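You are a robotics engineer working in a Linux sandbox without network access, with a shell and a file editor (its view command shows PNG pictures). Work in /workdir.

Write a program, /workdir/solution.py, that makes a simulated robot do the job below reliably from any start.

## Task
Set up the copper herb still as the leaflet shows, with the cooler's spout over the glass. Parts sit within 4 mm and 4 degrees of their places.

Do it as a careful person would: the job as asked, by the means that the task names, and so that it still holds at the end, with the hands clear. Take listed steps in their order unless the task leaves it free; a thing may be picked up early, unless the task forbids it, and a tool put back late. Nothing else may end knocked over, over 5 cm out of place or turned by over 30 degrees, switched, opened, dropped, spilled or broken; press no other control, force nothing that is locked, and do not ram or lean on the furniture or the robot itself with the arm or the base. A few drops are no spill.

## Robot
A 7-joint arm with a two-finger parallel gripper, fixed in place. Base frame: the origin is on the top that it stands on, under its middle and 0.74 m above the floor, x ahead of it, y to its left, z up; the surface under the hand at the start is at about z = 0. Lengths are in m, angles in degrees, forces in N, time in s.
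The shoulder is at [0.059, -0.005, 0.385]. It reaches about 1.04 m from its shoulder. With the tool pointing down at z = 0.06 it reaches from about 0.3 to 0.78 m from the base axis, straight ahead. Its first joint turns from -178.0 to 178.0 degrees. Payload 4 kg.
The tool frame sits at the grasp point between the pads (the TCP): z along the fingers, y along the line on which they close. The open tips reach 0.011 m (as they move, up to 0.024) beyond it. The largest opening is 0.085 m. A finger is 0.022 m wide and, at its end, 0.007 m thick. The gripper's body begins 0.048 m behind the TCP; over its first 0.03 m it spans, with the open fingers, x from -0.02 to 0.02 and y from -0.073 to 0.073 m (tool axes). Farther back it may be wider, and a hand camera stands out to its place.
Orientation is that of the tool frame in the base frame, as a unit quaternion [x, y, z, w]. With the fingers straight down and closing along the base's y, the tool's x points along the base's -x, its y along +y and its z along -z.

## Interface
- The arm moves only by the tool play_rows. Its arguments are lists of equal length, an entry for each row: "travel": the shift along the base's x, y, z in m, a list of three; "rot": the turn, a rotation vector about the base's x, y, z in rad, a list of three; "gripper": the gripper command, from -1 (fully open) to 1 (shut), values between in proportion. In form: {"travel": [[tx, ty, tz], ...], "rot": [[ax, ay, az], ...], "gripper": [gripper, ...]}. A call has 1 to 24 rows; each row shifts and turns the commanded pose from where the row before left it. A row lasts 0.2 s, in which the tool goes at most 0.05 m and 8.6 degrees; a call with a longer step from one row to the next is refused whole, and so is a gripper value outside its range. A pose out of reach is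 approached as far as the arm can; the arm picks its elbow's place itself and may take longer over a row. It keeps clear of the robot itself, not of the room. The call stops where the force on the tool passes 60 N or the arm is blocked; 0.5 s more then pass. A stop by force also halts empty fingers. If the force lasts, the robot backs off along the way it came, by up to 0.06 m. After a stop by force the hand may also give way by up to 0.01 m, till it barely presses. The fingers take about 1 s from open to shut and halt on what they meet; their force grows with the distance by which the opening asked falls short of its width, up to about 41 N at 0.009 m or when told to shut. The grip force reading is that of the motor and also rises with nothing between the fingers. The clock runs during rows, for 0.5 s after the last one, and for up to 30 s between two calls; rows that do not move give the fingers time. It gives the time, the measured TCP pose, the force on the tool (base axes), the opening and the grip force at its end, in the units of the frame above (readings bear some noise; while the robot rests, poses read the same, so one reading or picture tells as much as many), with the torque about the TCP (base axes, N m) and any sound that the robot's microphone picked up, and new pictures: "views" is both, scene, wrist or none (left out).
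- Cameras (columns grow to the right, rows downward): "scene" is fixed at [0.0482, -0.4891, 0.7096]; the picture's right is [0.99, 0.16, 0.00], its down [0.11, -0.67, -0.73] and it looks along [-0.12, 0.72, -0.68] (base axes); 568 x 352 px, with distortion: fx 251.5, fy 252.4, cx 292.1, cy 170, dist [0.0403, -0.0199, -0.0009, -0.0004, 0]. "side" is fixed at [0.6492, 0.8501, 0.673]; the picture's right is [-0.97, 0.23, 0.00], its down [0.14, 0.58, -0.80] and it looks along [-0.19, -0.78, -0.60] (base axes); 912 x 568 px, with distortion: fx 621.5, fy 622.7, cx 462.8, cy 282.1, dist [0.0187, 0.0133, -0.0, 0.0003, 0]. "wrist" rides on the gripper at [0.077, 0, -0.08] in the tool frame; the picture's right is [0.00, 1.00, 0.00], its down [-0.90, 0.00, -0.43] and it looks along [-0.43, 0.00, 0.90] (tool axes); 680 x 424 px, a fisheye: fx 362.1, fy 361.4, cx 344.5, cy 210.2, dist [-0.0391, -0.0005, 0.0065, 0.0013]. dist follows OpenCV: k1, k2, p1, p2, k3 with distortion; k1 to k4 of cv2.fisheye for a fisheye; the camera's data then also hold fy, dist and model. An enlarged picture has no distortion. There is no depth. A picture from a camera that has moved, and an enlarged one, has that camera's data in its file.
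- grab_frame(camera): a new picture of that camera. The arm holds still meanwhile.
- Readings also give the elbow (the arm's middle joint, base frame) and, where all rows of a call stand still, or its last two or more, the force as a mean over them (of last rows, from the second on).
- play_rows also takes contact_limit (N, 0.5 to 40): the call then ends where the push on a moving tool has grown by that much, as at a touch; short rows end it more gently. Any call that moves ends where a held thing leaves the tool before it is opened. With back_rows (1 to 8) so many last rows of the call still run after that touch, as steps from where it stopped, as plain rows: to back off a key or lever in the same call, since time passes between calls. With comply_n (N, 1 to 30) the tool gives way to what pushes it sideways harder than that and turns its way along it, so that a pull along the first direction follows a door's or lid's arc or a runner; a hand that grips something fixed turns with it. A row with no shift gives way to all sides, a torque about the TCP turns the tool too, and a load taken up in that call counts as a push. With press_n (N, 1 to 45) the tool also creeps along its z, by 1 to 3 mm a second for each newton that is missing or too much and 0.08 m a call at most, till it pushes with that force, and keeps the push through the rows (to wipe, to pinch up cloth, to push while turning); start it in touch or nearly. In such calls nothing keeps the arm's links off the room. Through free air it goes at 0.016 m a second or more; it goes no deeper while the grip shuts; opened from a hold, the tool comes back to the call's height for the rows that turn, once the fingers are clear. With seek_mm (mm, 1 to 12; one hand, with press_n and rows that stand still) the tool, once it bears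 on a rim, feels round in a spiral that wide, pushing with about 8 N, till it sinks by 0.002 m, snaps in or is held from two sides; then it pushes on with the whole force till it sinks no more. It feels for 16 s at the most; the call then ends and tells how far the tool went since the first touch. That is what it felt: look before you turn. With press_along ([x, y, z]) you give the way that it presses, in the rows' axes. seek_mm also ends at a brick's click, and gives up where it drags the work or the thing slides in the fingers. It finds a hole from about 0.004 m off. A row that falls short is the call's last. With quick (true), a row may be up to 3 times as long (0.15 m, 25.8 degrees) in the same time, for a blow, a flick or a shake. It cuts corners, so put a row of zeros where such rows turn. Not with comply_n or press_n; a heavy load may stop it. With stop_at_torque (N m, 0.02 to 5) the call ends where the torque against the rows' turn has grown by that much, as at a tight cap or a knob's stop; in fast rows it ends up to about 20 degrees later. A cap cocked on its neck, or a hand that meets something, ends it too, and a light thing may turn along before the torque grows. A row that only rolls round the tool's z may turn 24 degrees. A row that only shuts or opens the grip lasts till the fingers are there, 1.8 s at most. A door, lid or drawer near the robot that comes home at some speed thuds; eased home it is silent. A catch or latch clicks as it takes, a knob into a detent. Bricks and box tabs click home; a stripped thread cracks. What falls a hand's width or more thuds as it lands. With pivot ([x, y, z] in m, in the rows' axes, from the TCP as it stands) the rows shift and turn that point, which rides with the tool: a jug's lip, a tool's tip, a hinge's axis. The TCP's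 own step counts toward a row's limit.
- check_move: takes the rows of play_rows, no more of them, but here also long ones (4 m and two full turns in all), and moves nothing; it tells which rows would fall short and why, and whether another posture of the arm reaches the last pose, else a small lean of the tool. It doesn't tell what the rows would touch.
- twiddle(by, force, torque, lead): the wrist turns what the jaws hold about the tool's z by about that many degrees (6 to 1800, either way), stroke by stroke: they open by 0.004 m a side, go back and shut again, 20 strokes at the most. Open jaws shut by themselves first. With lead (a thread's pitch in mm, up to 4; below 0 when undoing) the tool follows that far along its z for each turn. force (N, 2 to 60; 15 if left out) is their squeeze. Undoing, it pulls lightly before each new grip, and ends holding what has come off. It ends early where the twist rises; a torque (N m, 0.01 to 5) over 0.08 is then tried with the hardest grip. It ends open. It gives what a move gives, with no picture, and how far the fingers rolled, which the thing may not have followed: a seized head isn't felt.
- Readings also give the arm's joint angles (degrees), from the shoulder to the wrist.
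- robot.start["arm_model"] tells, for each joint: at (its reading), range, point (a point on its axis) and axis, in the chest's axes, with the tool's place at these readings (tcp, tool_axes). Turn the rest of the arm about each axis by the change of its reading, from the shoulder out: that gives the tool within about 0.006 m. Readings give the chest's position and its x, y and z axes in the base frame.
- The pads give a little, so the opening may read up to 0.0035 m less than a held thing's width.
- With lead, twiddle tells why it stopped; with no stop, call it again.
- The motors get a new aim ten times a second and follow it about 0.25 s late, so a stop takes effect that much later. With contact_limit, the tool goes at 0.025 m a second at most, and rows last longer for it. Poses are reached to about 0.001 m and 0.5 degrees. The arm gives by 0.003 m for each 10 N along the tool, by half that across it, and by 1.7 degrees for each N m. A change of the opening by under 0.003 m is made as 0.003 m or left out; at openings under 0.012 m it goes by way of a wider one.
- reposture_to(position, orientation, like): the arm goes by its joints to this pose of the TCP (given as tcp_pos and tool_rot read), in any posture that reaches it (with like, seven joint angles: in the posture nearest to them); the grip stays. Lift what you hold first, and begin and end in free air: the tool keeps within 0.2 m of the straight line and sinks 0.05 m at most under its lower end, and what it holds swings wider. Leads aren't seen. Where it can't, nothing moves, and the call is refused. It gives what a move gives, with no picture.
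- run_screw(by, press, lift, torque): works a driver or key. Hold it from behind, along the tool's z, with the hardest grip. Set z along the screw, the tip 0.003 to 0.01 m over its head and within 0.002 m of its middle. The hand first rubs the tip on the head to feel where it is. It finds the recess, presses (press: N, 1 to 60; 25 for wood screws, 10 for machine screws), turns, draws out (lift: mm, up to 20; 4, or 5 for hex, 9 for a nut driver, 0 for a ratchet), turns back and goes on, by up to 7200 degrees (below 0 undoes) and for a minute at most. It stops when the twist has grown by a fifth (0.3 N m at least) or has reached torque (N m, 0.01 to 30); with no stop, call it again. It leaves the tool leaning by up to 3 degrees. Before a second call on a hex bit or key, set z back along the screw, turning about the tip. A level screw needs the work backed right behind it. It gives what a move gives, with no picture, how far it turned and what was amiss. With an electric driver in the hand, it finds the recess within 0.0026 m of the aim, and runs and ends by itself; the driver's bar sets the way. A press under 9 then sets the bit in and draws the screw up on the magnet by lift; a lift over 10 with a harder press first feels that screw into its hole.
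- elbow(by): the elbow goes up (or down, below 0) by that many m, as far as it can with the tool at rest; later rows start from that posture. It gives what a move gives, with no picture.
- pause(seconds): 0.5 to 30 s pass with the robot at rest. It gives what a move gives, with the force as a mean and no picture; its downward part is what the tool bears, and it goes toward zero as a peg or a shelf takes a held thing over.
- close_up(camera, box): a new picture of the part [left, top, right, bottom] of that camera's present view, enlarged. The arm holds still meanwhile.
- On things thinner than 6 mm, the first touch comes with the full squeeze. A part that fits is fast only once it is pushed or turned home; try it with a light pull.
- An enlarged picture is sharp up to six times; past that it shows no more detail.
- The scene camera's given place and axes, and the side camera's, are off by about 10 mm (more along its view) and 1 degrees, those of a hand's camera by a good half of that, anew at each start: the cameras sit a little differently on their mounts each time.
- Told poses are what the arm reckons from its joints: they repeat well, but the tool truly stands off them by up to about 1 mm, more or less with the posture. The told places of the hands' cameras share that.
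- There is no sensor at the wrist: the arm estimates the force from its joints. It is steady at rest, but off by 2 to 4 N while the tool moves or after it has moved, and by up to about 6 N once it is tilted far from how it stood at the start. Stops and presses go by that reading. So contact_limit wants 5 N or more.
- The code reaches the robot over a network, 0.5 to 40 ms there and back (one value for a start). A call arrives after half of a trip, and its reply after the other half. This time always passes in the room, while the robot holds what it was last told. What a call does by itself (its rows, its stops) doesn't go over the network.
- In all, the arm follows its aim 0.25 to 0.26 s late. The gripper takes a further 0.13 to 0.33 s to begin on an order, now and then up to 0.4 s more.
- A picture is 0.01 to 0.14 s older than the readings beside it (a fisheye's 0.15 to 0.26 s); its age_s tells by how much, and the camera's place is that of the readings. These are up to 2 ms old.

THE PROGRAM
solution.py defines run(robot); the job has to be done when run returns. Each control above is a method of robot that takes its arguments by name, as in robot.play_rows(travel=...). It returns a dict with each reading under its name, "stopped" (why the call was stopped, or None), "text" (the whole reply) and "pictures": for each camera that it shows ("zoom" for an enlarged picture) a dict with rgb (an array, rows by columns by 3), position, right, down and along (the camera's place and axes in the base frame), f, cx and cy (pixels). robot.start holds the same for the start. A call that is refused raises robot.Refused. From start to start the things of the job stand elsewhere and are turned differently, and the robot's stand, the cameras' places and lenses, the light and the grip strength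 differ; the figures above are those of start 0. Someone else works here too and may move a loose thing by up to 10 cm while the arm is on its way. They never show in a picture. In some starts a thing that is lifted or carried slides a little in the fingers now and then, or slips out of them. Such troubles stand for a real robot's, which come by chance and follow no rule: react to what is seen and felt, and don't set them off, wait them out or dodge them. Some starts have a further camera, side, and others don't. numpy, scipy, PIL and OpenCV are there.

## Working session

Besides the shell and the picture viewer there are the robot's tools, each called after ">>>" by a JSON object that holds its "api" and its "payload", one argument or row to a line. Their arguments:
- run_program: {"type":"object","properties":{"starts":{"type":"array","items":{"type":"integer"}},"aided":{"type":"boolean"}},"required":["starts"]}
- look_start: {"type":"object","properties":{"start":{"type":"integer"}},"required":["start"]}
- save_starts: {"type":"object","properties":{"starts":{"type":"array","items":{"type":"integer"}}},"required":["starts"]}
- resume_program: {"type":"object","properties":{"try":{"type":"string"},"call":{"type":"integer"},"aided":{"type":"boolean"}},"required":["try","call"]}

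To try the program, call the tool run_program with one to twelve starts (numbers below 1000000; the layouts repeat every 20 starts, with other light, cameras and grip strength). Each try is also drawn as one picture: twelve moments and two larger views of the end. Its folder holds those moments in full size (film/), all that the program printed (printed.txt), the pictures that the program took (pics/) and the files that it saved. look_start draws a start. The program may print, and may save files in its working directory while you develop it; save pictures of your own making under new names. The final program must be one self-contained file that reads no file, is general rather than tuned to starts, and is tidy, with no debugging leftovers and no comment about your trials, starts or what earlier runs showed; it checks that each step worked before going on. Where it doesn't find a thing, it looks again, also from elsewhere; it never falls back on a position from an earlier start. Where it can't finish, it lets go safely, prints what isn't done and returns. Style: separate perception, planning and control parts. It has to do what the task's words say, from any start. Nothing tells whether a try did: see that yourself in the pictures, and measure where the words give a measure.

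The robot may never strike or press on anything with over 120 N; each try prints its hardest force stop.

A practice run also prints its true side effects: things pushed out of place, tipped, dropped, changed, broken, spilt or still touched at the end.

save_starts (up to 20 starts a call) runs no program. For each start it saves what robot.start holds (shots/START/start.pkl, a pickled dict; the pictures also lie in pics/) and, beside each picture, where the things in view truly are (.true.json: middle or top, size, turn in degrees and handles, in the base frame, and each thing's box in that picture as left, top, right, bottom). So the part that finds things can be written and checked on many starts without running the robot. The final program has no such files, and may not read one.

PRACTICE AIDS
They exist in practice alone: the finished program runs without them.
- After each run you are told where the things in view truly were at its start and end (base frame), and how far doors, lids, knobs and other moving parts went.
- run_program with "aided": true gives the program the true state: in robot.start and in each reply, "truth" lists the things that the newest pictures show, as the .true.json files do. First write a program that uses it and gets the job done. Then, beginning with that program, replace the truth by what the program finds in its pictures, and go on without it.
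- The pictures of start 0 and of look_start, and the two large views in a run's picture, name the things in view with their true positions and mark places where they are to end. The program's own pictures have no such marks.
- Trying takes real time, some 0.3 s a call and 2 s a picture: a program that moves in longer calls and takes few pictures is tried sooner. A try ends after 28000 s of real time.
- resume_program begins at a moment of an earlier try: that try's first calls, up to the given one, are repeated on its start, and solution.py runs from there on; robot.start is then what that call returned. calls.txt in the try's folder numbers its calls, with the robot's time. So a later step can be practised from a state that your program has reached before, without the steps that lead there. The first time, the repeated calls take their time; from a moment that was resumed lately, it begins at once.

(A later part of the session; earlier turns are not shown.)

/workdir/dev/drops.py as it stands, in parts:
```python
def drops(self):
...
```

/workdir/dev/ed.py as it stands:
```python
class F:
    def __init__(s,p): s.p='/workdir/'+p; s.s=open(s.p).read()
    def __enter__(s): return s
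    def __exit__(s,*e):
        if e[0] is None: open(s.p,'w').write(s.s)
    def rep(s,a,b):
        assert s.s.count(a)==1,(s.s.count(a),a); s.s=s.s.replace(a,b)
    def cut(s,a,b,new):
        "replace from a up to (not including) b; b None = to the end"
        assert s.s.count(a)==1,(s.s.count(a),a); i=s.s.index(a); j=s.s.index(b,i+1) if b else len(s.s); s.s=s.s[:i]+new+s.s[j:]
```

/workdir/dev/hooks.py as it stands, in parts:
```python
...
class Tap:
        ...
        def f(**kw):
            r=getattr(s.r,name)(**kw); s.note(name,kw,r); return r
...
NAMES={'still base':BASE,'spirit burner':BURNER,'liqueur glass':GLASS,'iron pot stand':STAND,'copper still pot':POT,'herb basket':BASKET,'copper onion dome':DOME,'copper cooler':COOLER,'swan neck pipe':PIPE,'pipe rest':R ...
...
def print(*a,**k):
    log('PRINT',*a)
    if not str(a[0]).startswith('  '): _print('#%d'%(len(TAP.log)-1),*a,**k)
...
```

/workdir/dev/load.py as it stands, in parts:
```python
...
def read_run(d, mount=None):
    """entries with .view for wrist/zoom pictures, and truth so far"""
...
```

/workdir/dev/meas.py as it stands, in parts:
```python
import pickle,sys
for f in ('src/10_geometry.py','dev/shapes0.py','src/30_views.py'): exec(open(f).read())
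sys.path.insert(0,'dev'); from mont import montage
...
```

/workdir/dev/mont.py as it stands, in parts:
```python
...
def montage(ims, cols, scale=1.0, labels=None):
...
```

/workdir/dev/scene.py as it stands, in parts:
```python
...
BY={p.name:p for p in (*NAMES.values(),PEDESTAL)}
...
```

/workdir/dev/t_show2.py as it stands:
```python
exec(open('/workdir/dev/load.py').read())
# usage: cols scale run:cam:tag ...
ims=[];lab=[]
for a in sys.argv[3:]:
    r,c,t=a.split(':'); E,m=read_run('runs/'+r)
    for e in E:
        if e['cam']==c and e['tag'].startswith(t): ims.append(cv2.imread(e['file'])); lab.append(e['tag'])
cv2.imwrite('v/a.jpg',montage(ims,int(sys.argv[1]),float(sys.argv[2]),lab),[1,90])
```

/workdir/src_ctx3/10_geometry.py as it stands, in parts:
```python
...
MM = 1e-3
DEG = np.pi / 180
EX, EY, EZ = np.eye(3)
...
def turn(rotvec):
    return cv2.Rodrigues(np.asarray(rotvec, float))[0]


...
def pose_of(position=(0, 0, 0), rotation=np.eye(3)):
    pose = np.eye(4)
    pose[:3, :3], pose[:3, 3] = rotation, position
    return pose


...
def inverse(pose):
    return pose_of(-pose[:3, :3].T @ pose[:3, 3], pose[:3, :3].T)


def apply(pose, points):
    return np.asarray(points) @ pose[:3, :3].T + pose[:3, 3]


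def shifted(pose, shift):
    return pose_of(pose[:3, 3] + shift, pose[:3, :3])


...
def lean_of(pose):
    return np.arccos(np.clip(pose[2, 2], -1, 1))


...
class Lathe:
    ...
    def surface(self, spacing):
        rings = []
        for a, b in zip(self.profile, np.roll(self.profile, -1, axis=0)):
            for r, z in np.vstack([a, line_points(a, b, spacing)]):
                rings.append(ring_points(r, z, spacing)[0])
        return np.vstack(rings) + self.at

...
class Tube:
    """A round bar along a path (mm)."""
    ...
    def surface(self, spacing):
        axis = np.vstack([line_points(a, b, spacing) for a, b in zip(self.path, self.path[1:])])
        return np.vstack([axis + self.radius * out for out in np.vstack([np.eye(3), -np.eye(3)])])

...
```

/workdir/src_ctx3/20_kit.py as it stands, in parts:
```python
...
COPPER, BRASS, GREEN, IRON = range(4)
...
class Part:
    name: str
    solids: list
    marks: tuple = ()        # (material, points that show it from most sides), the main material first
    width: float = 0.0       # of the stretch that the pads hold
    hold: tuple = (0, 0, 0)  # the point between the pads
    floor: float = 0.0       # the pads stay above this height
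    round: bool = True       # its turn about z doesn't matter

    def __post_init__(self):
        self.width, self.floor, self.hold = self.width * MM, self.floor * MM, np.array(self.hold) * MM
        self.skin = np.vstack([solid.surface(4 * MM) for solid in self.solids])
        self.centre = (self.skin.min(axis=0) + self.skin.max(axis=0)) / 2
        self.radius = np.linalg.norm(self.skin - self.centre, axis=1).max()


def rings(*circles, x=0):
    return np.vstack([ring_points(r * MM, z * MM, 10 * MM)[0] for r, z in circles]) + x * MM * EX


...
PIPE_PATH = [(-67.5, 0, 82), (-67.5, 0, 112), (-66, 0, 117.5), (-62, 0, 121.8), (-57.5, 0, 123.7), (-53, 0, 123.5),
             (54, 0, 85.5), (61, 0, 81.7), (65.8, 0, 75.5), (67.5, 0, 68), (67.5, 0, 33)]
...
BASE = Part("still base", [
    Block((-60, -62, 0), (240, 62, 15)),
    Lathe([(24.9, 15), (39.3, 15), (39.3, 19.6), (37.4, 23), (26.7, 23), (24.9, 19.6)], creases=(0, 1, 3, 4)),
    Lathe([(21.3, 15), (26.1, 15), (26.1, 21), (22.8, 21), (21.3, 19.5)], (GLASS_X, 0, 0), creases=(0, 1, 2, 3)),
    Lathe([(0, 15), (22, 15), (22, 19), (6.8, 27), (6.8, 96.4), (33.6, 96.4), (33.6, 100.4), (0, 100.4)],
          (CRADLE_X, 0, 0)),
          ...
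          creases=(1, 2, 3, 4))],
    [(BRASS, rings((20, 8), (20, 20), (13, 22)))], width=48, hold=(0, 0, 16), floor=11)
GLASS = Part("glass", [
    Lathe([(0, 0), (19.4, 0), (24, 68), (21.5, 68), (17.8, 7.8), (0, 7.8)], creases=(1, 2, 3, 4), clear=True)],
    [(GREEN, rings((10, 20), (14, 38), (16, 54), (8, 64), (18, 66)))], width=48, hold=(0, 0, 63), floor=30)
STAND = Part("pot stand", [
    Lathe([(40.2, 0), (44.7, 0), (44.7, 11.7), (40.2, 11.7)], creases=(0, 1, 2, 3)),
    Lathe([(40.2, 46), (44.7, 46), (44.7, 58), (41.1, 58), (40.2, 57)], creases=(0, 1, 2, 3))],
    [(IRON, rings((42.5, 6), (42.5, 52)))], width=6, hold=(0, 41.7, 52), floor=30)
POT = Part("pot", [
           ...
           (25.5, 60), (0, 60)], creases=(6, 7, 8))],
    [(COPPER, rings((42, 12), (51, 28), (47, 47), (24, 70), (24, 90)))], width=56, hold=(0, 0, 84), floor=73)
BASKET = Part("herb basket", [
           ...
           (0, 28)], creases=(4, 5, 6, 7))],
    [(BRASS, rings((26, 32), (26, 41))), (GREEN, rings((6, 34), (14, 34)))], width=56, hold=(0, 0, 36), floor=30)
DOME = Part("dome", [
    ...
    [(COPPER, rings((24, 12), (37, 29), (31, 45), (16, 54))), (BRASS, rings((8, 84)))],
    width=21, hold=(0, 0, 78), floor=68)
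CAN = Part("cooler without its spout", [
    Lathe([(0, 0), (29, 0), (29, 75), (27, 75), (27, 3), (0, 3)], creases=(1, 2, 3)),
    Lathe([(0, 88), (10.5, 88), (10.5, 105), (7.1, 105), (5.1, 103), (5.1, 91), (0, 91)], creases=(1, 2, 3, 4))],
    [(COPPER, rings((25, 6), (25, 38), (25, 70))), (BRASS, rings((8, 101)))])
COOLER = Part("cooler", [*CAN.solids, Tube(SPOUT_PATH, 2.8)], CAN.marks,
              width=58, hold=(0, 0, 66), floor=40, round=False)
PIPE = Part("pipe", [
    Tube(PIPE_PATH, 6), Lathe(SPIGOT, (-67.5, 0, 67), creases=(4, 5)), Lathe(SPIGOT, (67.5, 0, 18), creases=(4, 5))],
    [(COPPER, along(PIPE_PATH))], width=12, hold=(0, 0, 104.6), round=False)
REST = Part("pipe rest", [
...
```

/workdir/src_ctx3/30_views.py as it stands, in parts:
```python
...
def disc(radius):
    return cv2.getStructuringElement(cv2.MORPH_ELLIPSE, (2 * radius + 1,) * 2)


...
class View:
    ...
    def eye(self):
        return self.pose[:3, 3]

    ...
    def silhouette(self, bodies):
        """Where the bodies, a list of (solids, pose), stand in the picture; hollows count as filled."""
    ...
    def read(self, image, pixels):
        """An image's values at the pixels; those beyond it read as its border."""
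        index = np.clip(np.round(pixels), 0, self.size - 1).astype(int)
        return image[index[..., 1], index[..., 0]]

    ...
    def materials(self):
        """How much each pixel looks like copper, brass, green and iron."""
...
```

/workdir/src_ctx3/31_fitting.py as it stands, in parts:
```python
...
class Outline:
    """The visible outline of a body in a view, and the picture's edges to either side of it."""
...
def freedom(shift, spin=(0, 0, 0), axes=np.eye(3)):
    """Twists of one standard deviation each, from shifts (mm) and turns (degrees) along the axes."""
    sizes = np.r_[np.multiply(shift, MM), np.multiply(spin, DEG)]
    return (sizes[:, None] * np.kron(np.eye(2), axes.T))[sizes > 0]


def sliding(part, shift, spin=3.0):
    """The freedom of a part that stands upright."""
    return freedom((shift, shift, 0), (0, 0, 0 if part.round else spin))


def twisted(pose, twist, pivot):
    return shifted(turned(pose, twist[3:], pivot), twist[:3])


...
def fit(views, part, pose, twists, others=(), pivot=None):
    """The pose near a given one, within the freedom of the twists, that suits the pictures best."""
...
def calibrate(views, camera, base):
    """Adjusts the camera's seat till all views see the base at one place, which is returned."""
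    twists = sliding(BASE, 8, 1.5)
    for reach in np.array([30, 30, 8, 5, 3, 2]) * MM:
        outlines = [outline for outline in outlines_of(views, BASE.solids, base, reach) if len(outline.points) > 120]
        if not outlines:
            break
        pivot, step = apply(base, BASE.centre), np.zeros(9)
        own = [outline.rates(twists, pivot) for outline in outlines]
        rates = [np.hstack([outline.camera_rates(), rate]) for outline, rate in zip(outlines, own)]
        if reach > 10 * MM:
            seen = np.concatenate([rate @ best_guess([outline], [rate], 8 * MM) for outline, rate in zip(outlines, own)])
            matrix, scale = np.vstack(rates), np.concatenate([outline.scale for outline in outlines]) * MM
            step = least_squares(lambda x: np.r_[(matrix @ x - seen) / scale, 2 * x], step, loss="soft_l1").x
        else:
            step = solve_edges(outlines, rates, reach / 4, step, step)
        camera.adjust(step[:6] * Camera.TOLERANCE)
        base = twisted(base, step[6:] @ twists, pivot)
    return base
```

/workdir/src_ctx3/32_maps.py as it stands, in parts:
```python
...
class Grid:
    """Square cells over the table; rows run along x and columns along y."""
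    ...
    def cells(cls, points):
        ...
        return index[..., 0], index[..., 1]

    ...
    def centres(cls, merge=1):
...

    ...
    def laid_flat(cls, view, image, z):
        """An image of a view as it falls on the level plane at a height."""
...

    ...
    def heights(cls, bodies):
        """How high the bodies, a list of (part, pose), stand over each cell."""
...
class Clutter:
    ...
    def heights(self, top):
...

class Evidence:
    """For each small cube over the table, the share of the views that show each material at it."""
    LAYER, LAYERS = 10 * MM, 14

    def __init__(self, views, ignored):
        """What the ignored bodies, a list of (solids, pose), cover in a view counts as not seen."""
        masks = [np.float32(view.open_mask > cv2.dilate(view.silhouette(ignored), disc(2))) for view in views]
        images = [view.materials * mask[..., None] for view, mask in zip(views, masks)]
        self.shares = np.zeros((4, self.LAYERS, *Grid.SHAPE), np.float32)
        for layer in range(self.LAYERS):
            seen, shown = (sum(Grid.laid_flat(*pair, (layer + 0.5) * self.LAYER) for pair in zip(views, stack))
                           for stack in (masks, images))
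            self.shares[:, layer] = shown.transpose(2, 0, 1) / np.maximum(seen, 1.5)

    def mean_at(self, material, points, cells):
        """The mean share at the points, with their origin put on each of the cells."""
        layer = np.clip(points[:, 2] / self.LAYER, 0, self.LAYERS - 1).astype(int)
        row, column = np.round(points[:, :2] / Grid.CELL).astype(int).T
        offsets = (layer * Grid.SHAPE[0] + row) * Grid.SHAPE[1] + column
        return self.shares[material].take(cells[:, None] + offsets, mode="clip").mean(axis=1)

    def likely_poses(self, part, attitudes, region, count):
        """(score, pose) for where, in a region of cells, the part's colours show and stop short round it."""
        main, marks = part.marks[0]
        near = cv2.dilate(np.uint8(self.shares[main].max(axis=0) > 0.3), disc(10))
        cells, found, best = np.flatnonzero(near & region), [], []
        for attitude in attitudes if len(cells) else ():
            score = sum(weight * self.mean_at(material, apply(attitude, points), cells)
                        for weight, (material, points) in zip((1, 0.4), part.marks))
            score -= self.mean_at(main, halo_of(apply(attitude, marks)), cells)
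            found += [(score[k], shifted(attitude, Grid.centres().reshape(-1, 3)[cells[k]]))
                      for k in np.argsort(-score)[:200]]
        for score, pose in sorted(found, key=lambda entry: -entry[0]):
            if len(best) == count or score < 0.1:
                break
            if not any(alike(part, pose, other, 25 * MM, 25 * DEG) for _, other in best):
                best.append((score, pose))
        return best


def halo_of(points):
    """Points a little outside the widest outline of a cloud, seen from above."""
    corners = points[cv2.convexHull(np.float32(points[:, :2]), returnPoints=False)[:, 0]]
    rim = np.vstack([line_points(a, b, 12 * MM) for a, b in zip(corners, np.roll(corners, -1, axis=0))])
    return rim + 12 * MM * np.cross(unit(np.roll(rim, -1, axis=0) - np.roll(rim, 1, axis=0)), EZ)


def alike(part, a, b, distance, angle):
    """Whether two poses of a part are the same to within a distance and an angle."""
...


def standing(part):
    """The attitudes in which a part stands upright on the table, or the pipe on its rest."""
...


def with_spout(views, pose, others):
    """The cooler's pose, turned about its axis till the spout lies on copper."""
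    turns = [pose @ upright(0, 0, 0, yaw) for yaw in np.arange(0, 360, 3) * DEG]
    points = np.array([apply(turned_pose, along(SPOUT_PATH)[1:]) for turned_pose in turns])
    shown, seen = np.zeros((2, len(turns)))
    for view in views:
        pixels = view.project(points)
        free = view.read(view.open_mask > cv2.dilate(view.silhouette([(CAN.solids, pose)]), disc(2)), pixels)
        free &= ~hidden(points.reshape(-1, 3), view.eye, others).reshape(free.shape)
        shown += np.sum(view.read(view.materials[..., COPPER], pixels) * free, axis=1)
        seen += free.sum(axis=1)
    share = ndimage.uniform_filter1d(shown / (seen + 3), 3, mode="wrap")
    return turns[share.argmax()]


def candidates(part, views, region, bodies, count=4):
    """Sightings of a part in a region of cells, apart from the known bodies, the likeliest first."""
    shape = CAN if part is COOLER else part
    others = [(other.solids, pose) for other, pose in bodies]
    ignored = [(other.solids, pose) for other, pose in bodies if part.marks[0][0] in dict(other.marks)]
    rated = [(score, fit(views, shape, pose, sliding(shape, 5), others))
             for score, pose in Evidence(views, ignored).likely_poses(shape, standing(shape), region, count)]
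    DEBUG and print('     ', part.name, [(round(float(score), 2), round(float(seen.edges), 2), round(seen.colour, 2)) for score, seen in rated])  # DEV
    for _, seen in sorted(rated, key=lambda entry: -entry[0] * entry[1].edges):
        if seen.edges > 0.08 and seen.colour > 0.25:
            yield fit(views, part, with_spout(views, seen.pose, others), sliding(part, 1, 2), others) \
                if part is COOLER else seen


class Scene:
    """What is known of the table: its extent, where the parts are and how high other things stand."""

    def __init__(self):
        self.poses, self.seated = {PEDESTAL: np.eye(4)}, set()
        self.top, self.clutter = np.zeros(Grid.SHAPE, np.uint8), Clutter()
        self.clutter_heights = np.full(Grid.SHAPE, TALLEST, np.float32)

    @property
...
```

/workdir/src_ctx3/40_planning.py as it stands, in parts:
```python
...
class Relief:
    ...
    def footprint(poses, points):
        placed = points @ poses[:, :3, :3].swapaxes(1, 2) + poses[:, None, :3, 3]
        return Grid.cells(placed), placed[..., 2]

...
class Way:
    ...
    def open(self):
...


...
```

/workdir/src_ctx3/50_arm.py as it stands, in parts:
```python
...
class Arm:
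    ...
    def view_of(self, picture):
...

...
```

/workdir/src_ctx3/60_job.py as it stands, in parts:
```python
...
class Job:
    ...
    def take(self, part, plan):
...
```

View /workdir/v/a.jpg

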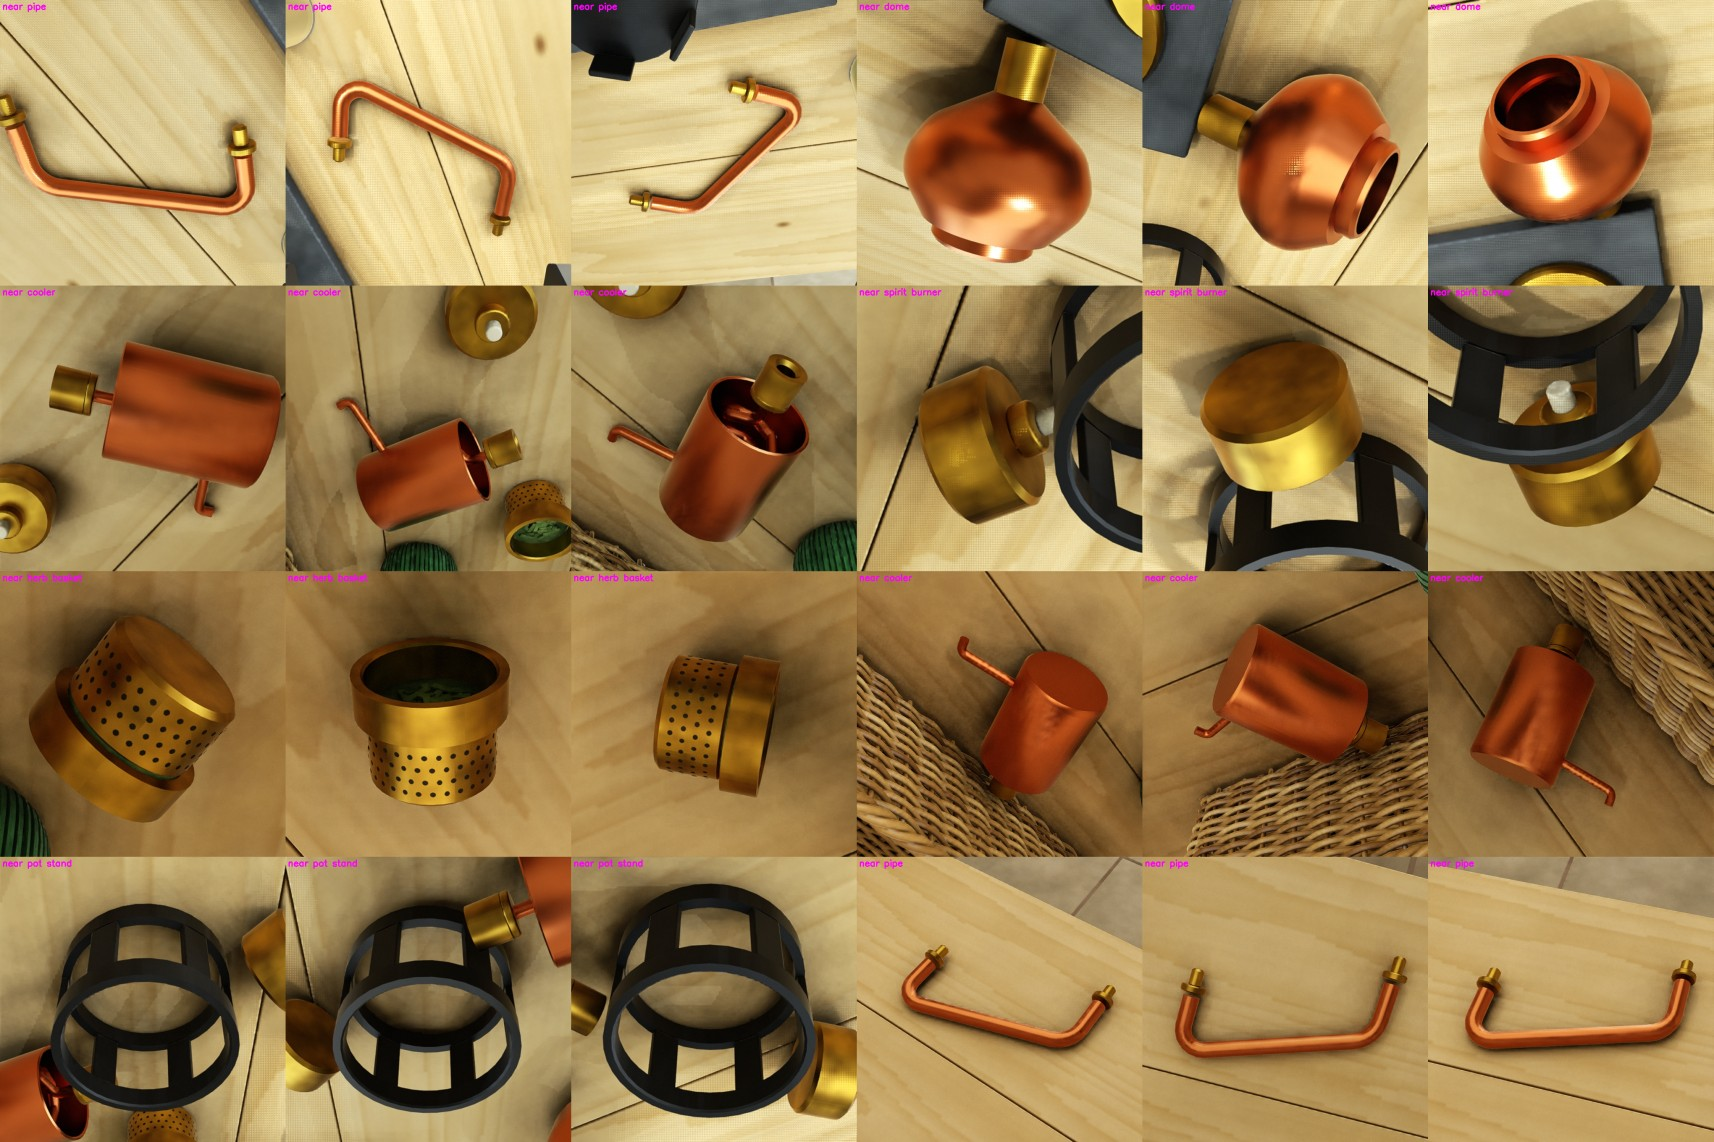

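```bash
cd /workdir
PYTHONPATH=dev python - <<'EOF'
from ed import F
with F('src/32_maps.py') as f:
    f.cut('class Evidence:','def halo_of','''class Evidence:
    """For each small cube over the table, the share of the views that show each of a part's materials at it."""
    LAYER = 10 * MM

    def __init__(self, part, views, bodies, layers):
        """What known bodies of the part's material cover in a view counts as not seen."""
        self.part, materials = part, [material for material, _ in part.marks]
        ignored = [(other.solids, pose) for other, pose in bodies if materials[0] in dict(other.marks)]
        masks = [np.float32(view.open_mask > cv2.dilate(view.silhouette(ignored), disc(2))) for view in views]
        images = [view.materials * mask[..., None] for view, mask in zip(views, masks)]
        self.shares = np.zeros((len(materials), layers, *Grid.SHAPE), np.float32)
        for layer in range(layers):
            seen, shown = (sum(Grid.laid_flat(*pair, (layer + 0.5) * self.LAYER) for pair in zip(views, stack))
                           for stack in (masks, images))
            self.shares[:, layer] = shown.transpose(2, 0, 1)[materials] / np.maximum(seen, 1.5)

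    def probes(self, attitude):
        """(material, weight, points) by which a pose is rated: its colours show, and stop short round it."""
        marks = [points for _, points in self.part.marks]
        halo = apply(inverse(attitude), halo_of(apply(attitude, marks[0])))
        return [(0, -1, halo), *zip(range(2), (1, 0.4), marks)]

    def index(self, points):
        row, column = np.moveaxis(np.round(points[..., :2] / Grid.CELL).astype(int), -1, 0)
        return (np.maximum(points[..., 2] / self.LAYER, 0).astype(int) * Grid.SHAPE[0] + row) * Grid.SHAPE[1] + column

    def likely_poses(self, attitudes, floors, count):
        """(score, pose) of the best fits; floors tells how high over each cell the part may lie (below 0: not)."""
        near = cv2.dilate(np.uint8(self.shares[0].max(axis=0) > 0.3), disc(10)) > 0
        levels = np.arange(self.shares.shape[1] - 9) * self.LAYER
        cubes, found, best = np.flatnonzero(near & (levels[:, None, None] <= floors)), [], []
        layer, cell = np.divmod(cubes, near.size)
        origins = Grid.centres().reshape(-1, 3)[cell] + np.outer(levels[layer], EZ)
        for attitude in attitudes if len(cubes) else ():
            score = sum(weight * self.shares[k].take(cubes[:, None] + self.index(apply(attitude, points)),
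                                                     mode="clip").mean(axis=1)
                        for k, weight, points in self.probes(attitude))
            found += [(score[k], attitude, k) for k in np.argsort(-score)[:max(4000 // len(attitudes), 20)]]
        for score, attitude, k in sorted(found, key=lambda entry: -entry[0]):
            if len(best) == count or score < 0.1:
                break
            pose = shifted(attitude, origins[k])
            if not any(alike(self.part, pose, other, 25 * MM, 25 * DEG) for _, other in best):
                best.append((score, pose))
        return best

    def climb(self, pose):
        """(score, pose) of the best fit that is reached from a pose by small steps of any kind."""
        random, probes, pivot = np.random.default_rng(0), self.probes(pose), self.part.centre
        poses = pose[None]
        for size in np.linspace(1, 0.2, 12):
            steps = np.tile(np.eye(4), (300, 1, 1))
            steps[1:, :3, :3] = Rotation.from_rotvec(random.normal(0, size * 8 * DEG, (299, 3))).as_matrix()
            steps[1:, :3, 3] = random.normal(0, size * 4 * MM, (299, 3)) + pivot - steps[1:, :3, :3] @ pivot
            poses = np.resize(poses, steps.shape) @ steps
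            score = sum(weight * self.shares[k].take(self.index(placed(poses, points) - Grid.centres()[0, 0]),
                                                     mode="clip").mean(axis=1) for k, weight, points in probes)
            poses = poses[np.argsort(-score)[:10]]
        return score.max(), poses[0]


''')
    f.rep('''def with_spout(''','''def lying(part):
    """The attitudes in which a part may have come down, with its lowest point on the table."""
    if part is PIPE:
        turns = [turn(yaw * EZ) @ turn(tilt * EX) for tilt in np.radians([-94, -50, 50, 94])
                 for yaw in np.arange(0, 360, 6) * DEG]
    else:
        turns = [turn(yaw * EZ) @ turn(tilt * EY) for tilt in np.arange(15, 181, 15) * DEG
                 for yaw in np.linspace(0, 2 * np.pi, max(1, round(24 * np.sin(tilt))), endpoint=False)]
    return [pose_of(-(rotation @ part.centre) * (1, 1, 0) - (part.skin @ rotation[2]).min() * EZ, rotation)
            for rotation in turns]


def with_spout(''')
    f.cut('def candidates(','class Scene:','''def candidates(part, views, floors, bodies, fallen):
    """Sightings of a part apart from the known bodies, the likeliest first; it stands unless it may have fallen."""
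    shape = CAN if part is COOLER else part
    others = [(other.solids, pose) for other, pose in bodies]
    evidence = Evidence(shape, views, bodies, 34 if fallen else 14)
    rated = [(score, fit(views, shape, pose, sliding(5), others))
             for score, pose in evidence.likely_poses(standing(shape), np.minimum(floors, 0), 4)]
    for _, pose in evidence.likely_poses(standing(shape) + lying(shape), floors, 8) if fallen else ():
        score, pose = evidence.climb(pose)
        for shift, spin in ((3, 6), (1.5, 2)):
            seen = fit(views, shape, pose, tumbling(shift, spin), others)
            pose = seen.pose
        rated.append((0.85 * score, seen))
    DEBUG and print('     ', part.name, [(round(float(score), 2), round(float(seen.edges), 2), round(seen.colour, 2), round(lean_of(seen.pose) / DEG)) for score, seen in rated])  # DEV
    for _, seen in sorted(rated, key=lambda entry: -entry[0] * entry[1].edges):
        if seen.edges > 0.08 and seen.colour > 0.25:
            if part is COOLER:
                pose = with_spout(views, seen.pose, others)
                seen = fit(views, part, pose, freedom((0.5, 0.5, 0), (0, 0, 2), pose[:3, :3]), others, pose[:3, 3])
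            yield seen


''')
with F('src/10_geometry.py') as f:
    f.rep('''def shifted(''','''def placed(poses, points):
    """The points as each of a stack of poses places them."""
    return points @ poses[:, :3, :3].swapaxes(1, 2) + poses[:, None, :3, 3]


def shifted(''')
with F('src/31_fitting.py') as f:
    f.cut('def sliding(','def twisted','''def sliding(shift, spin=3.0):
    """The freedom of a thing on a level surface."""
    return freedom((shift, shift, 0), (0, 0, spin))


def tumbling(shift, spin):
    return freedom([shift] * 3, [spin] * 3)


''')
    f.rep("sliding(BASE, 8, 1.5)","sliding(8, 1.5)")
with F('src/40_planning.py') as f:
    f.rep('''        placed = points @ poses[:, :3, :3].swapaxes(1, 2) + poses[:, None, :3, 3]
        return Grid.cells(placed), placed[..., 2]''','''        points = placed(poses, points)
        return Grid.cells(points), points[..., 2]''')
EOF
cat > dev/t_fall.py <<'EOF'
exec(open('/workdir/dev/scene.py').read())
DEBUG=True
def overlay(view,part,pose,others=()):
    im=view.rgb[...,::-1].copy(); o=Outline(view,part.solids,pose,1*MM,others)
    for p in o.pixels: cv2.circle(im,(int(p[0]*8),int(p[1]*8)),12,(0,255,0),-1,cv2.LINE_AA,3)
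    return im
ims=[];lab=[];out={}
for r in sys.argv[1:]:
    E,m=read_run('runs/'+r); m.pose=E[-1]['cal']
    for tag in dict.fromkeys(e['tag'] for e in E if e['tag'].startswith('search')):
        part=BY[tag[7:]]; S=[e for e in E if e['tag']==tag]; Z=[e for e in E if e['tag']=='near '+part.name]
        if len(S)<4 or not Z: continue
        t=[t for n,t in Z[-1]['T'].items() if NAMES.get(n) is part][0]
        bodies=[(BY[n],p) for n,p in S[0]['poses'].items()]
        V=[view_of(e) for e in S]; t0=time.time()
        floors=np.where(np.linalg.norm(Grid.centres()-np.array(t['centre'])*(1,1,0),axis=2)<.25,cv2.dilate(Grid.heights(bodies),disc(6)),-1)
        c=next(candidates(part,V,floors,bodies,True),None); dt=time.time()-t0
        if c is None: print(r,tag,'NONE'); continue
        others=[(b.solids,p) for b,p in bodies]
        s=fit([view_of(e) for e in Z],part,c.pose,tumbling(2,3),others); s=fit([view_of(e) for e in Z],part,s.pose,tumbling(1,1.5),others)
        cen=part.centre if part is not COOLER else np.array([.0205,0,.0525])
        print(r,tag,'%.1fs'%dt,'tilt',t['tilt'],'-> %.1f / %.1f'%(lean_of(c.pose)/DEG,lean_of(s.pose)/DEG),'err',(apply(c.pose,cen)-t['centre'])/MM,(apply(s.pose,cen)-t['centre'])/MM,'e %.2f %.2f'%(c.edges,s.edges),'low %.1f'%(apply(s.pose,part.skin)[:,2].min()/MM))
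        out[r,part.name]=s.pose
        if t['tilt']>20: ims+=[overlay(view_of(e),part,s.pose,others) for e in Z[:2]]; lab+=[tag]*2
pickle.dump(out,open('fallen.pkl','wb'))
cv2.imwrite('v/a.jpg',montage(ims,4,.66,lab),[1,90])
EOF
python dev/t_fall.py 017_start25 017_start34 017_start30 2>&1 | cut -c1-260
```

```text
      pipe [(0.29, 0.06, 0.45, 0), (0.26, 0.08, 0.24, 0), (0.22, 0.08, 0.23, 0), (0.22, 0.06, 0.17, 0), (0.76, 0.26, 0.76, 107), (0.66, 0.17, 0.74, 106), (0.48, 0.11, 0.31, 123), (0.49, 0.11, 0.32, 81), (0.77, 0.24, 0.78, 101), (0.64, 0.17, 0.74, 106), (0.49, 
017_start25 search pipe 7.3s tilt 94 -> 106.8 / 96.8 err [-0.82 -1.26 -1.3 ] [-0.45 -0.43 -0.6 ] e 0.26 0.30 low -2.2
      dome [(0.67, 0.13, 0.81, 0), (0.31, 0.06, 0.51, 0), (0.3, 0.05, 0.6, 0), (0.26, 0.07, 0.0, 0), (0.84, 0.4, 0.95, 121), (0.72, 0.17, 0.85, 31), (0.71, 0.17, 0.87, 23), (0.69, 0.18, 0.81, 16), (0.81, 0.4, 0.94, 121), (0.7, 0.16, 0.83, 10), (0.73, 0.15, 0.8
017_start25 search dome 4.2s tilt 120 -> 120.7 / 120.5 err [-1.88  0.99 -1.64] [-1.01 -0.04  0.31] e 0.40 0.43 low -0.6
      herb basket [(0.9, 0.33, 0.77, 0), (0.21, 0.07, 0.24, 0), (0.18, 0.04, 0.1, 0), (0.14, 0.04, 0.11, 0), (0.88, 0.34, 0.74, 1), (0.83, 0.34, 0.77, 1), (0.73, 0.12, 0.41, 132), (0.87, 0.14, 0.64, 159), (0.83, 0.34, 0.76, 1), (0.74, 0.11, 0.36, 144), (0.86, 
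017_start25 search herb basket 3.3s tilt 0 -> 0.0 / 0.2 err [-1.19 -0.18 -0.5 ] [-0.73 -0.16 -0.36] e 0.33 0.51 low 0.1
      cooler [(0.19, 0.06, 0.0, 0), (0.14, 0.03, 0.02, 0), (0.14, 0.05, 0.31, 0), (0.13, 0.05, 0.74, 0), (0.95, 0.4, 0.98, 90), (0.97, 0.4, 0.98, 91), (0.97, 0.4, 0.99, 91), (0.66, 0.33, 0.99, 91), (0.95, 0.41, 0.99, 90), (0.63, 0.1, 0.54, 101), (0.64, 0.34, 0
017_start25 search cooler 4.2s tilt 90 -> 90.7 / 90.0 err [-1.07 -0.87 -0.73] [-0.48 -0.8   0.22] e 0.39 0.46 low -0.2
      pot [(0.65, 0.35, 0.97, 0), (0.29, 0.12, 0.42, 0), (0.24, 0.05, 0.28, 0), (0.21, 0.05, 0.76, 0), (0.65, 0.4, 0.97, 0), (0.52, 0.17, 0.89, 104), (0.63, 0.33, 0.92, 164), (0.53, 0.17, 0.91, 127), (0.49, 0.18, 0.89, 130), (0.53, 0.18, 0.94, 132), (0.46, 0.1
017_start25 search pot 4.5s tilt 0 -> 0.3 / 0.1 err [-0.42  0.29 -0.93] [-0.43 -0.03 -0.12] e 0.40 0.55 low -0.2
      glass [(0.67, 0.28, 0.8, 0), (0.23, 0.06, 0.58, 0), (0.11, 0.06, 0.28, 0), (0.64, 0.28, 0.79, 1), (0.54, 0.28, 0.8, 1), (0.6, 0.28, 0.8, 1), (0.48, 0.11, 0.7, 172), (0.53, 0.1, 0.74, 32), (0.48, 0.28, 0.8, 1), (0.56, 0.12, 0.68, 34), (0.58, 0.12, 0.7, 11
017_start25 search glass 2.9s tilt 0 -> 0.0 / 0.3 err [-1.91  0.19  0.  ] [-0.97 -0.38  0.  ] e 0.28 0.39 low -0.1
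      spirit burner [(0.4, 0.13, 0.69, 0), (0.32, 0.09, 0.42, 0), (0.24, 0.05, 0.4, 0), (0.18, 0.06, 0.21, 0), (0.7, 0.16, 0.74, 133), (0.67, 0.14, 0.7, 57), (0.66, 0.15, 0.82, 36), (0.67, 0.2, 0.78, 139), (0.66, 0.14, 0.7, 57), (0.64, 0.16, 0.86, 36), (0.65, 
017_start25 search spirit burner 3.2s tilt 90 -> 139.1 / 135.2 err [-10.64   9.1   -5.27] [-13.1   10.32  -8.78] e 0.20 0.11 low -3.2
      pot stand [(0.51, 0.29, 0.97, 0), (0.13, 0.04, 0.26, 0), (0.12, 0.04, 0.3, 0), (0.12, 0.04, 0.23, 0), (0.6, 0.29, 0.97, 0), (0.33, 0.1, 0.46, 23), (0.66, 0.3, 0.96, 180), (0.56, 0.3, 0.97, 180), (0.38, 0.1, 0.53, 54), (0.48, 0.11, 0.63, 71), (0.35, 0.09,
017_start25 search pot stand 5.6s tilt 0 -> 179.7 / 179.8 err [-0.07 -1.02 -0.73] [ 0.2  -0.64  0.25] e 0.30 0.48 low 0.1
      pipe [(0.2, 0.09, 0.26, 0), (0.18, 0.07, 0.23, 0), (0.18, 0.07, 0.15, 0), (0.17, 0.06, 0.06, 0), (0.85, 0.24, 1.0, 106), (0.73, 0.26, 0.85, 96), (0.52, 0.18, 0.52, 106), (0.48, 0.24, 0.6, 107), (0.85, 0.25, 1.0, 107), (0.85, 0.49, 0.98, 92), (0.74, 0.08,
017_start34 search pipe 6.4s tilt 94 -> 92.4 / 92.9 err [-0.27 -0.45 -1.16] [-0.03  0.98 -0.43] e 0.49 0.35 low -0.6
      dome [(1.06, 0.43, 0.94, 0), (0.31, 0.06, 0.91, 0), (0.24, 0.08, 0.53, 0), (0.23, 0.06, 0.52, 0), (1.03, 0.43, 0.94, 0), (0.92, 0.43, 0.94, 0), (0.96, 0.43, 0.94, 0), (0.93, 0.44, 0.94, 0), (0.98, 0.43, 0.93, 0), (0.96, 0.43, 0.94, 0), (0.73, 0.37, 0.96,
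017_start34 search dome 4.8s tilt 0 -> 0.0 / 0.1 err [0.04 0.01 0.  ] [0.05 0.2  0.49] e 0.43 0.55 low 0.5
      herb basket [(0.42, 0.1, 0.43, 0), (0.21, 0.07, 0.36, 0), (0.17, 0.05, 0.34, 0), (0.16, 0.06, 0.37, 0), (0.63, 0.11, 0.65, 46), (0.58, 0.11, 0.56, 61), (0.63, 0.16, 0.61, 54), (0.58, 0.09, 0.59, 54), (0.63, 0.12, 0.66, 126), (0.57, 0.11, 0.69, 47), (0.62
017_start34 search herb basket 3.4s tilt 81 -> 54.3 / 57.4 err [2.32 2.05 5.66] [1.74 3.67 4.31] e 0.16 0.05 low 0.5
      cooler [(0.23, 0.09, 0.03, 0), (0.2, 0.03, 0.01, 0), (0.13, 0.05, 0.02, 0), (0.13, 0.08, 0.0, 0), (0.63, 0.3, 0.86, 90), (0.66, 0.3, 0.86, 89), (0.59, 0.31, 0.86, 90), (0.6, 0.31, 0.86, 90), (0.66, 0.3, 0.86, 89), (0.51, 0.08, 0.23, 148), (0.66, 0.3, 0.8
017_start34 search cooler 3.5s tilt 90 -> 89.5 / 89.2 err [-0.62  0.44 -0.3 ] [-0.78  0.09  1.51] e 0.31 0.39 low -0.3
      pot [(0.69, 0.44, 0.99, 0), (0.29, 0.15, 0.55, 0), (0.27, 0.05, 0.49, 0), (0.27, 0.06, 0.77, 0), (0.68, 0.45, 0.99, 0), (0.55, 0.18, 0.92, 116), (0.59, 0.17, 0.92, 128), (0.58, 0.22, 0.94, 133), (0.55, 0.31, 0.99, 2), (0.54, 0.18, 0.99, 26), (0.59, 0.23,
017_start34 search pot 4.2s tilt 0 -> 0.3 / 0.1 err [-0.27  0.6  -0.14] [0.07 0.26 0.6 ] e 0.45 0.50 low 0.5
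      glass [(0.76, 0.29, 0.95, 0), (0.26, 0.07, 0.72, 0), (0.21, 0.04, 0.77, 0), (0.15, 0.05, 0.15, 0), (0.72, 0.28, 0.94, 1), (0.64, 0.29, 0.94, 0), (0.6, 0.13, 0.83, 170), (0.6, 0.28, 0.94, 0), (0.5, 0.1, 0.73, 129), (0.58, 0.13, 0.75, 155), (0.6, 0.12, 0.8
017_start34 search glass 3.2s tilt 0 -> 0.0 / 0.0 err [ 0.48 -0.11  0.  ] [-0.01  0.43  0.67] e 0.29 0.42 low 0.7
      spirit burner [(0.61, 0.46, 0.84, 0), (0.42, 0.04, 0.73, 0), (0.3, 0.05, 0.67, 0), (0.17, 0.06, 0.15, 0), (0.72, 0.46, 0.84, 0), (0.74, 0.46, 0.86, 0), (0.74, 0.46, 0.84, 1), (0.73, 0.45, 0.79, 176), (0.74, 0.44, 0.79, 175), (0.76, 0.45, 0.82, 173), (0.7
017_start34 search spirit burner 3.1s tilt 0 -> 173.3 / 179.7 err [ -0.19  -0.69 -17.5 ] [ -0.7    0.03 -17.44] e 0.45 0.45 low -17.4
      pot stand [(0.62, 0.38, 1.0, 0), (0.16, 0.05, 0.3, 0), (0.14, 0.06, 0.29, 0), (0.13, 0.05, 0.19, 0), (0.57, 0.38, 1.0, 0), (0.57, 0.4, 1.0, 180), (0.68, 0.38, 1.0, 0), (0.69, 0.4, 1.0, 180), (0.33, 0.09, 0.43, 74), (0.31, 0.11, 0.46, 123), (0.33, 0.09, 0
017_start34 search pot stand 5.6s tilt 0 -> 179.9 / 179.9 err [-0.47  0.01 -0.72] [-0.62 -0.22  0.33] e 0.40 0.47 low 0.3
      pipe [(0.4, 0.07, 0.49, 0), (0.37, 0.09, 0.56, 0), (0.28, 0.07, 0.48, 0), (0.23, 0.05, 0.19, 0), (0.69, 0.17, 0.61, 100), (0.54, 0.17, 0.42, 111), (0.42, 0.11, 0.27, 126), (0.47, 0.06, 0.21, 108), (0.48, 0.09, 0.22, 133), (0.47, 0.13, 0.6, 24), (0.46, 0.
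017_start30 search pipe 7.2s tilt 94 -> 99.7 / 91.9 err [-1.47 -1.69 -8.77] [ 0.8   1.68 -2.84] e 0.17 0.26 low -3.6
      dome [(1.01, 0.38, 0.83, 0), (0.27, 0.08, 0.53, 0), (0.23, 0.06, 0.42, 0), (0.23, 0.09, 0.61, 0), (1.01, 0.4, 0.83, 0), (0.92, 0.4, 0.83, 0), (0.9, 0.4, 0.84, 0), (0.89, 0.4, 0.84, 0), (0.57, 0.11, 0.44, 38), (0.92, 0.4, 0.83, 0), (0.9, 0.4, 0.83, 0), (0
017_start30 search dome 3.5s tilt 0 -> 0.3 / 0.0 err [ 0.66  0.24 -0.86] [0.84 0.34 0.75] e 0.40 0.54 low 0.7
      herb basket [(0.53, 0.08, 0.61, 0), (0.21, 0.05, 0.35, 0), (0.21, 0.05, 0.36, 0), (0.12, 0.07, 0.42, 0), (0.66, 0.15, 0.71, 136), (0.66, 0.14, 0.7, 137), (0.61, 0.14, 0.74, 136), (0.62, 0.15, 0.68, 144), (0.64, 0.15, 0.68, 169), (0.63, 0.15, 0.68, 134), 
017_start30 search herb basket 2.8s tilt 81 -> 136.1 / 143.7 err [ 4.81 -7.4  11.81] [  6.05 -11.89  12.  ] e 0.15 0.08 low 5.0
      pot [(0.68, 0.35, 0.98, 0), (0.26, 0.04, 0.75, 0), (0.22, 0.07, 0.75, 0), (0.21, 0.13, 0.99, 0), (0.68, 0.37, 0.99, 1), (0.66, 0.37, 0.99, 1), (0.69, 0.36, 0.99, 1), (0.55, 0.18, 0.9, 121), (0.59, 0.19, 0.94, 115), (0.52, 0.18, 0.93, 127), (0.55, 0.19, 0
017_start30 search pot 4.0s tilt 0 -> 0.9 / 0.2 err [0.56 1.51 0.12] [0.75 0.51 0.67] e 0.36 0.55 low 0.5
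      glass [(0.68, 0.25, 0.73, 0), (0.15, 0.07, 0.47, 0), (0.14, 0.16, 0.73, 0), (0.12, 0.07, 0.12, 0), (0.63, 0.26, 0.73, 0), (0.52, 0.22, 0.72, 2), (0.57, 0.1, 0.69, 38), (0.53, 0.09, 0.66, 31), (0.53, 0.26, 0.71, 0), (0.52, 0.1, 0.67, 36), (0.57, 0.11, 0.6
017_start30 search glass 2.7s tilt 0 -> 0.0 / 0.1 err [ 0.66 -0.11  0.  ] [ 0.22 -0.27  0.35] e 0.25 0.39 low 0.3
      pot stand [(0.58, 0.31, 0.95, 0), (0.14, 0.07, 0.29, 0), (0.13, 0.04, 0.19, 0), (0.12, 0.04, 0.14, 0), (0.63, 0.32, 0.95, 1), (0.58, 0.32, 0.95, 180), (0.69, 0.32, 0.95, 180), (0.67, 0.32, 0.96, 1), (0.43, 0.11, 0.54, 75), (0.44, 0.1, 0.56, 105), (0.31, 
017_start30 search pot stand 5.3s tilt 0 -> 179.6 / 179.9 err [ 0.07  1.46 -1.13] [0.57 1.29 0.44] e 0.32 0.41 low 0.3
```

View /workdir/v/a.jpg

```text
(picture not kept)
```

```bash
cd /workdir && PYTHONPATH=dev python - <<'EOF'
from ed import F
with F('src/20_kit.py') as f:
    f.rep('''    round: bool = True       # its turn about z doesn't matter
''','''    round: bool = True       # its turn about z doesn't matter
    tilts: tuple = ()        # at which it comes to rest on a table when it has fallen over (degrees)
''')
    f.rep("width=48, hold=(0, 0, 16), floor=11)","width=48, hold=(0, 0, 16), floor=11, tilts=(90, 140))")
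    f.rep("width=48, hold=(0, 0, 63), floor=30)","width=48, hold=(0, 0, 63), floor=30, tilts=(86, 180))")
    f.rep("width=6, hold=(0, 41.7, 52), floor=30)","width=6, hold=(0, 41.7, 52), floor=30, tilts=(90,))")
    f.rep("width=56, hold=(0, 0, 84), floor=73)","width=56, hold=(0, 0, 84), floor=73, tilts=(118, 180))")
    f.rep("width=56, hold=(0, 0, 36), floor=30)","width=56, hold=(0, 0, 36), floor=30, tilts=(81, 180))")
    f.rep("width=21, hold=(0, 0, 78), floor=68)","width=21, hold=(0, 0, 78), floor=68, tilts=(120,))")
    f.rep("(BRASS, rings((8, 101)))])","(BRASS, rings((8, 101)))], tilts=(90,))")
    f.rep("width=12, hold=(0, 0, 104.6), round=False)","width=12, hold=(0, 0, 104.6), round=False, tilts=(-94, 94))")
    f.rep("Tube(PIPE_PATH, 6)","Tube(PIPE_PATH, 5.4)")
with F('src/32_maps.py') as f:
    f.cut('def lying(part)','def with_spout','''def lying(part, tilts, step):
    """The attitudes of a part at these tilts, a step of yaw apart (degrees), with its lowest point on the table."""
    turns = [turn(yaw * EZ) @ turn(tilt * (EY if part.round else EX)) for tilt in np.radians(tilts)
             for yaw in np.arange(0, 360, step / max(abs(np.sin(tilt)), 1e-3)) * DEG]
    return [pose_of(-(rotation @ part.centre) * (1, 1, 0) - (part.skin @ rotation[2]).min() * EZ, rotation)
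            for rotation in turns]


''')
    f.rep("def likely_poses(self, attitudes, floors, count):","def likely_poses(self, attitudes, floors, count, angle=25 * DEG):")
    f.rep("25 * MM, 25 * DEG) for _, other in best","25 * MM, angle) for _, other in best")
    f.cut('def candidates(','class Scene:','''def tumbled_fit(views, part, pose, others, size=3.0):
    """A fit with all freedom; an upright pose that does about as well is preferred."""
    for share in (1, 0.4):
        seen = fit(views, part, pose, tumbling(share * size, 2 * share * size), others)
        pose = seen.pose
    if apply(pose, part.skin)[:, 2].min() < -5 * MM or part is STAND and lean_of(pose) > 135 * DEG:
        seen.edges = 0.0
    return seen


def candidates(part, views, floors, bodies, fallen):
    """Sightings of a part apart from the known bodies, the likeliest first; it stands unless it may have fallen."""
    shape = CAN if part is COOLER else part
    others = [(other.solids, pose) for other, pose in bodies]
    evidence = Evidence(shape, views, bodies, 34 if fallen else 14)
    rated = [(score, fit(views, shape, pose, sliding(5), others))
             for score, pose in evidence.likely_poses(standing(shape), np.minimum(floors, 0), 4)]
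    if fallen:
        attitudes = lying(shape, shape.tilts, 12 if shape.round else 6)
        rated += [(0.9 * score, fit(views, shape, pose, sliding(4, 4), others))
                  for score, pose in evidence.likely_poses(attitudes, np.minimum(floors, 0), 60, 10 * DEG)]
        rated.sort(key=lambda entry: -entry[0] * entry[1].edges)
        if not rated or rated[0][1].edges < 0.27:
            attitudes = lying(shape, np.arange(0 if shape.round else -150, 181, 30), 30 if shape.round else 10)
            seeds = [seen.pose for _, seen in rated[:3]] + [pose for _, pose in evidence.likely_poses(attitudes, floors, 30)]
            for seed in seeds:
                score, pose = evidence.climb(seed)
                rated.append((0.85 * score, tumbled_fit(views, shape, seed if shape.round else pose, others)))
    rated.sort(key=lambda entry: -entry[0] * entry[1].edges)
    DEBUG and print('     ', part.name, len(rated), [(round(float(score), 2), round(float(seen.edges), 2), round(seen.colour, 2), round(lean_of(seen.pose) / DEG)) for score, seen in rated[:5]])  # DEV
    for _, seen in rated:
        if seen.edges > 0.08 and seen.colour > 0.25:
            if part is COOLER:
                pose = with_spout(views, seen.pose, others)
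                seen = fit(views, part, pose, freedom((0.5, 0.5, 0), (0, 0, 2), pose[:3, :3]), others, pose[:3, 3])
            yield seen


''')
EOF
python dev/t_fall.py 017_start25 017_start34 017_start30 2>&1 | cut -c1-170 | grep -A1 -E "^ +(pipe|herb|spirit)" | grep -v "^--"
```

```text
      pipe 97 [(0.73, 0.18, 0.7, 94), (0.61, 0.12, 0.62, 94), (0.49, 0.14, 0.57, 156), (0.41, 0.14, 0.43, 94), (0.45, 0.12, 0.5, 94)]
017_start25 search pipe 35.4s tilt 94 -> 94.0 / 94.2 err [-6.67  3.35  1.57] [-3.17  1.42  0.67] e 0.18 0.24 low -0.1
      herb basket 64 [(0.9, 0.33, 0.77, 0), (0.5, 0.16, 0.34, 81), (0.51, 0.15, 0.34, 81), (0.58, 0.13, 0.38, 81), (0.55, 0.14, 0.37, 81)]
017_start25 search herb basket 6.9s tilt 0 -> 0.0 / 0.2 err [-1.19 -0.18 -0.5 ] [-0.73 -0.16 -0.36] e 0.33 0.51 low 0.1
      spirit burner 64 [(0.52, 0.34, 0.87, 90), (0.46, 0.34, 0.88, 90), (0.56, 0.24, 0.9, 90), (0.38, 0.34, 0.87, 90), (0.45, 0.27, 0.89, 90)]
017_start25 search spirit burner 5.3s tilt 90 -> 90.0 / 90.2 err [-0.34 -0.36 -0.04] [-0.1  -0.2   0.64] e 0.34 0.32 low 0.7
      pipe 64 [(0.86, 0.34, 0.98, 94), (0.47, 0.31, 0.98, 94), (0.68, 0.2, 0.85, 94), (0.39, 0.34, 0.98, 94), (0.45, 0.19, 0.58, 94)]
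017_start34 search pipe 14.5s tilt 94 -> 94.0 / 94.5 err [-0.36  0.3   1.57] [ 0.12  1.15 -0.36] e 0.34 0.36 low -0.5
      herb basket 64 [(0.26, 0.44, 0.48, 81), (0.36, 0.16, 0.61, 81), (0.36, 0.14, 0.61, 81), (0.35, 0.13, 0.65, 81), (0.31, 0.14, 0.64, 81)]
017_start34 search herb basket 6.6s tilt 81 -> 81.0 / 80.9 err [ 0.38  0.24 -0.23] [ 0.36 -0.08  0.1 ] e 0.44 0.46 low 0.4
      spirit burner 64 [(0.61, 0.46, 0.84, 0), (0.44, 0.39, 0.8, 90), (0.49, 0.31, 0.81, 140), (0.5, 0.3, 0.83, 140), (0.45, 0.33, 0.81, 140)]
017_start34 search spirit burner 4.5s tilt 0 -> 0.0 / 0.2 err [-0.3   0.29  0.  ] [-0.71  0.03  0.53] e 0.46 0.50 low 0.5
      pipe 64 [(0.61, 0.28, 0.51, 94), (0.41, 0.28, 0.5, 94), (0.5, 0.13, 0.53, 94), (0.39, 0.15, 0.27, 94), (0.37, 0.15, 0.5, 94)]
017_start30 search pipe 15.7s tilt 94 -> 94.0 / 92.2 err [-0.01  1.36  1.57] [ 0.96  1.82 -1.79] e 0.28 0.29 low -2.9
      herb basket 64 [(0.34, 0.3, 0.77, 81), (0.33, 0.3, 0.75, 81), (0.32, 0.15, 0.74, 81), (0.36, 0.12, 0.51, 180), (0.34, 0.12, 0.84, 81)]
017_start30 search herb basket 7.0s tilt 81 -> 81.0 / 81.1 err [-0.68  1.23 -0.23] [ 0.37  0.68 -0.15] e 0.30 0.49 low 0.1
```

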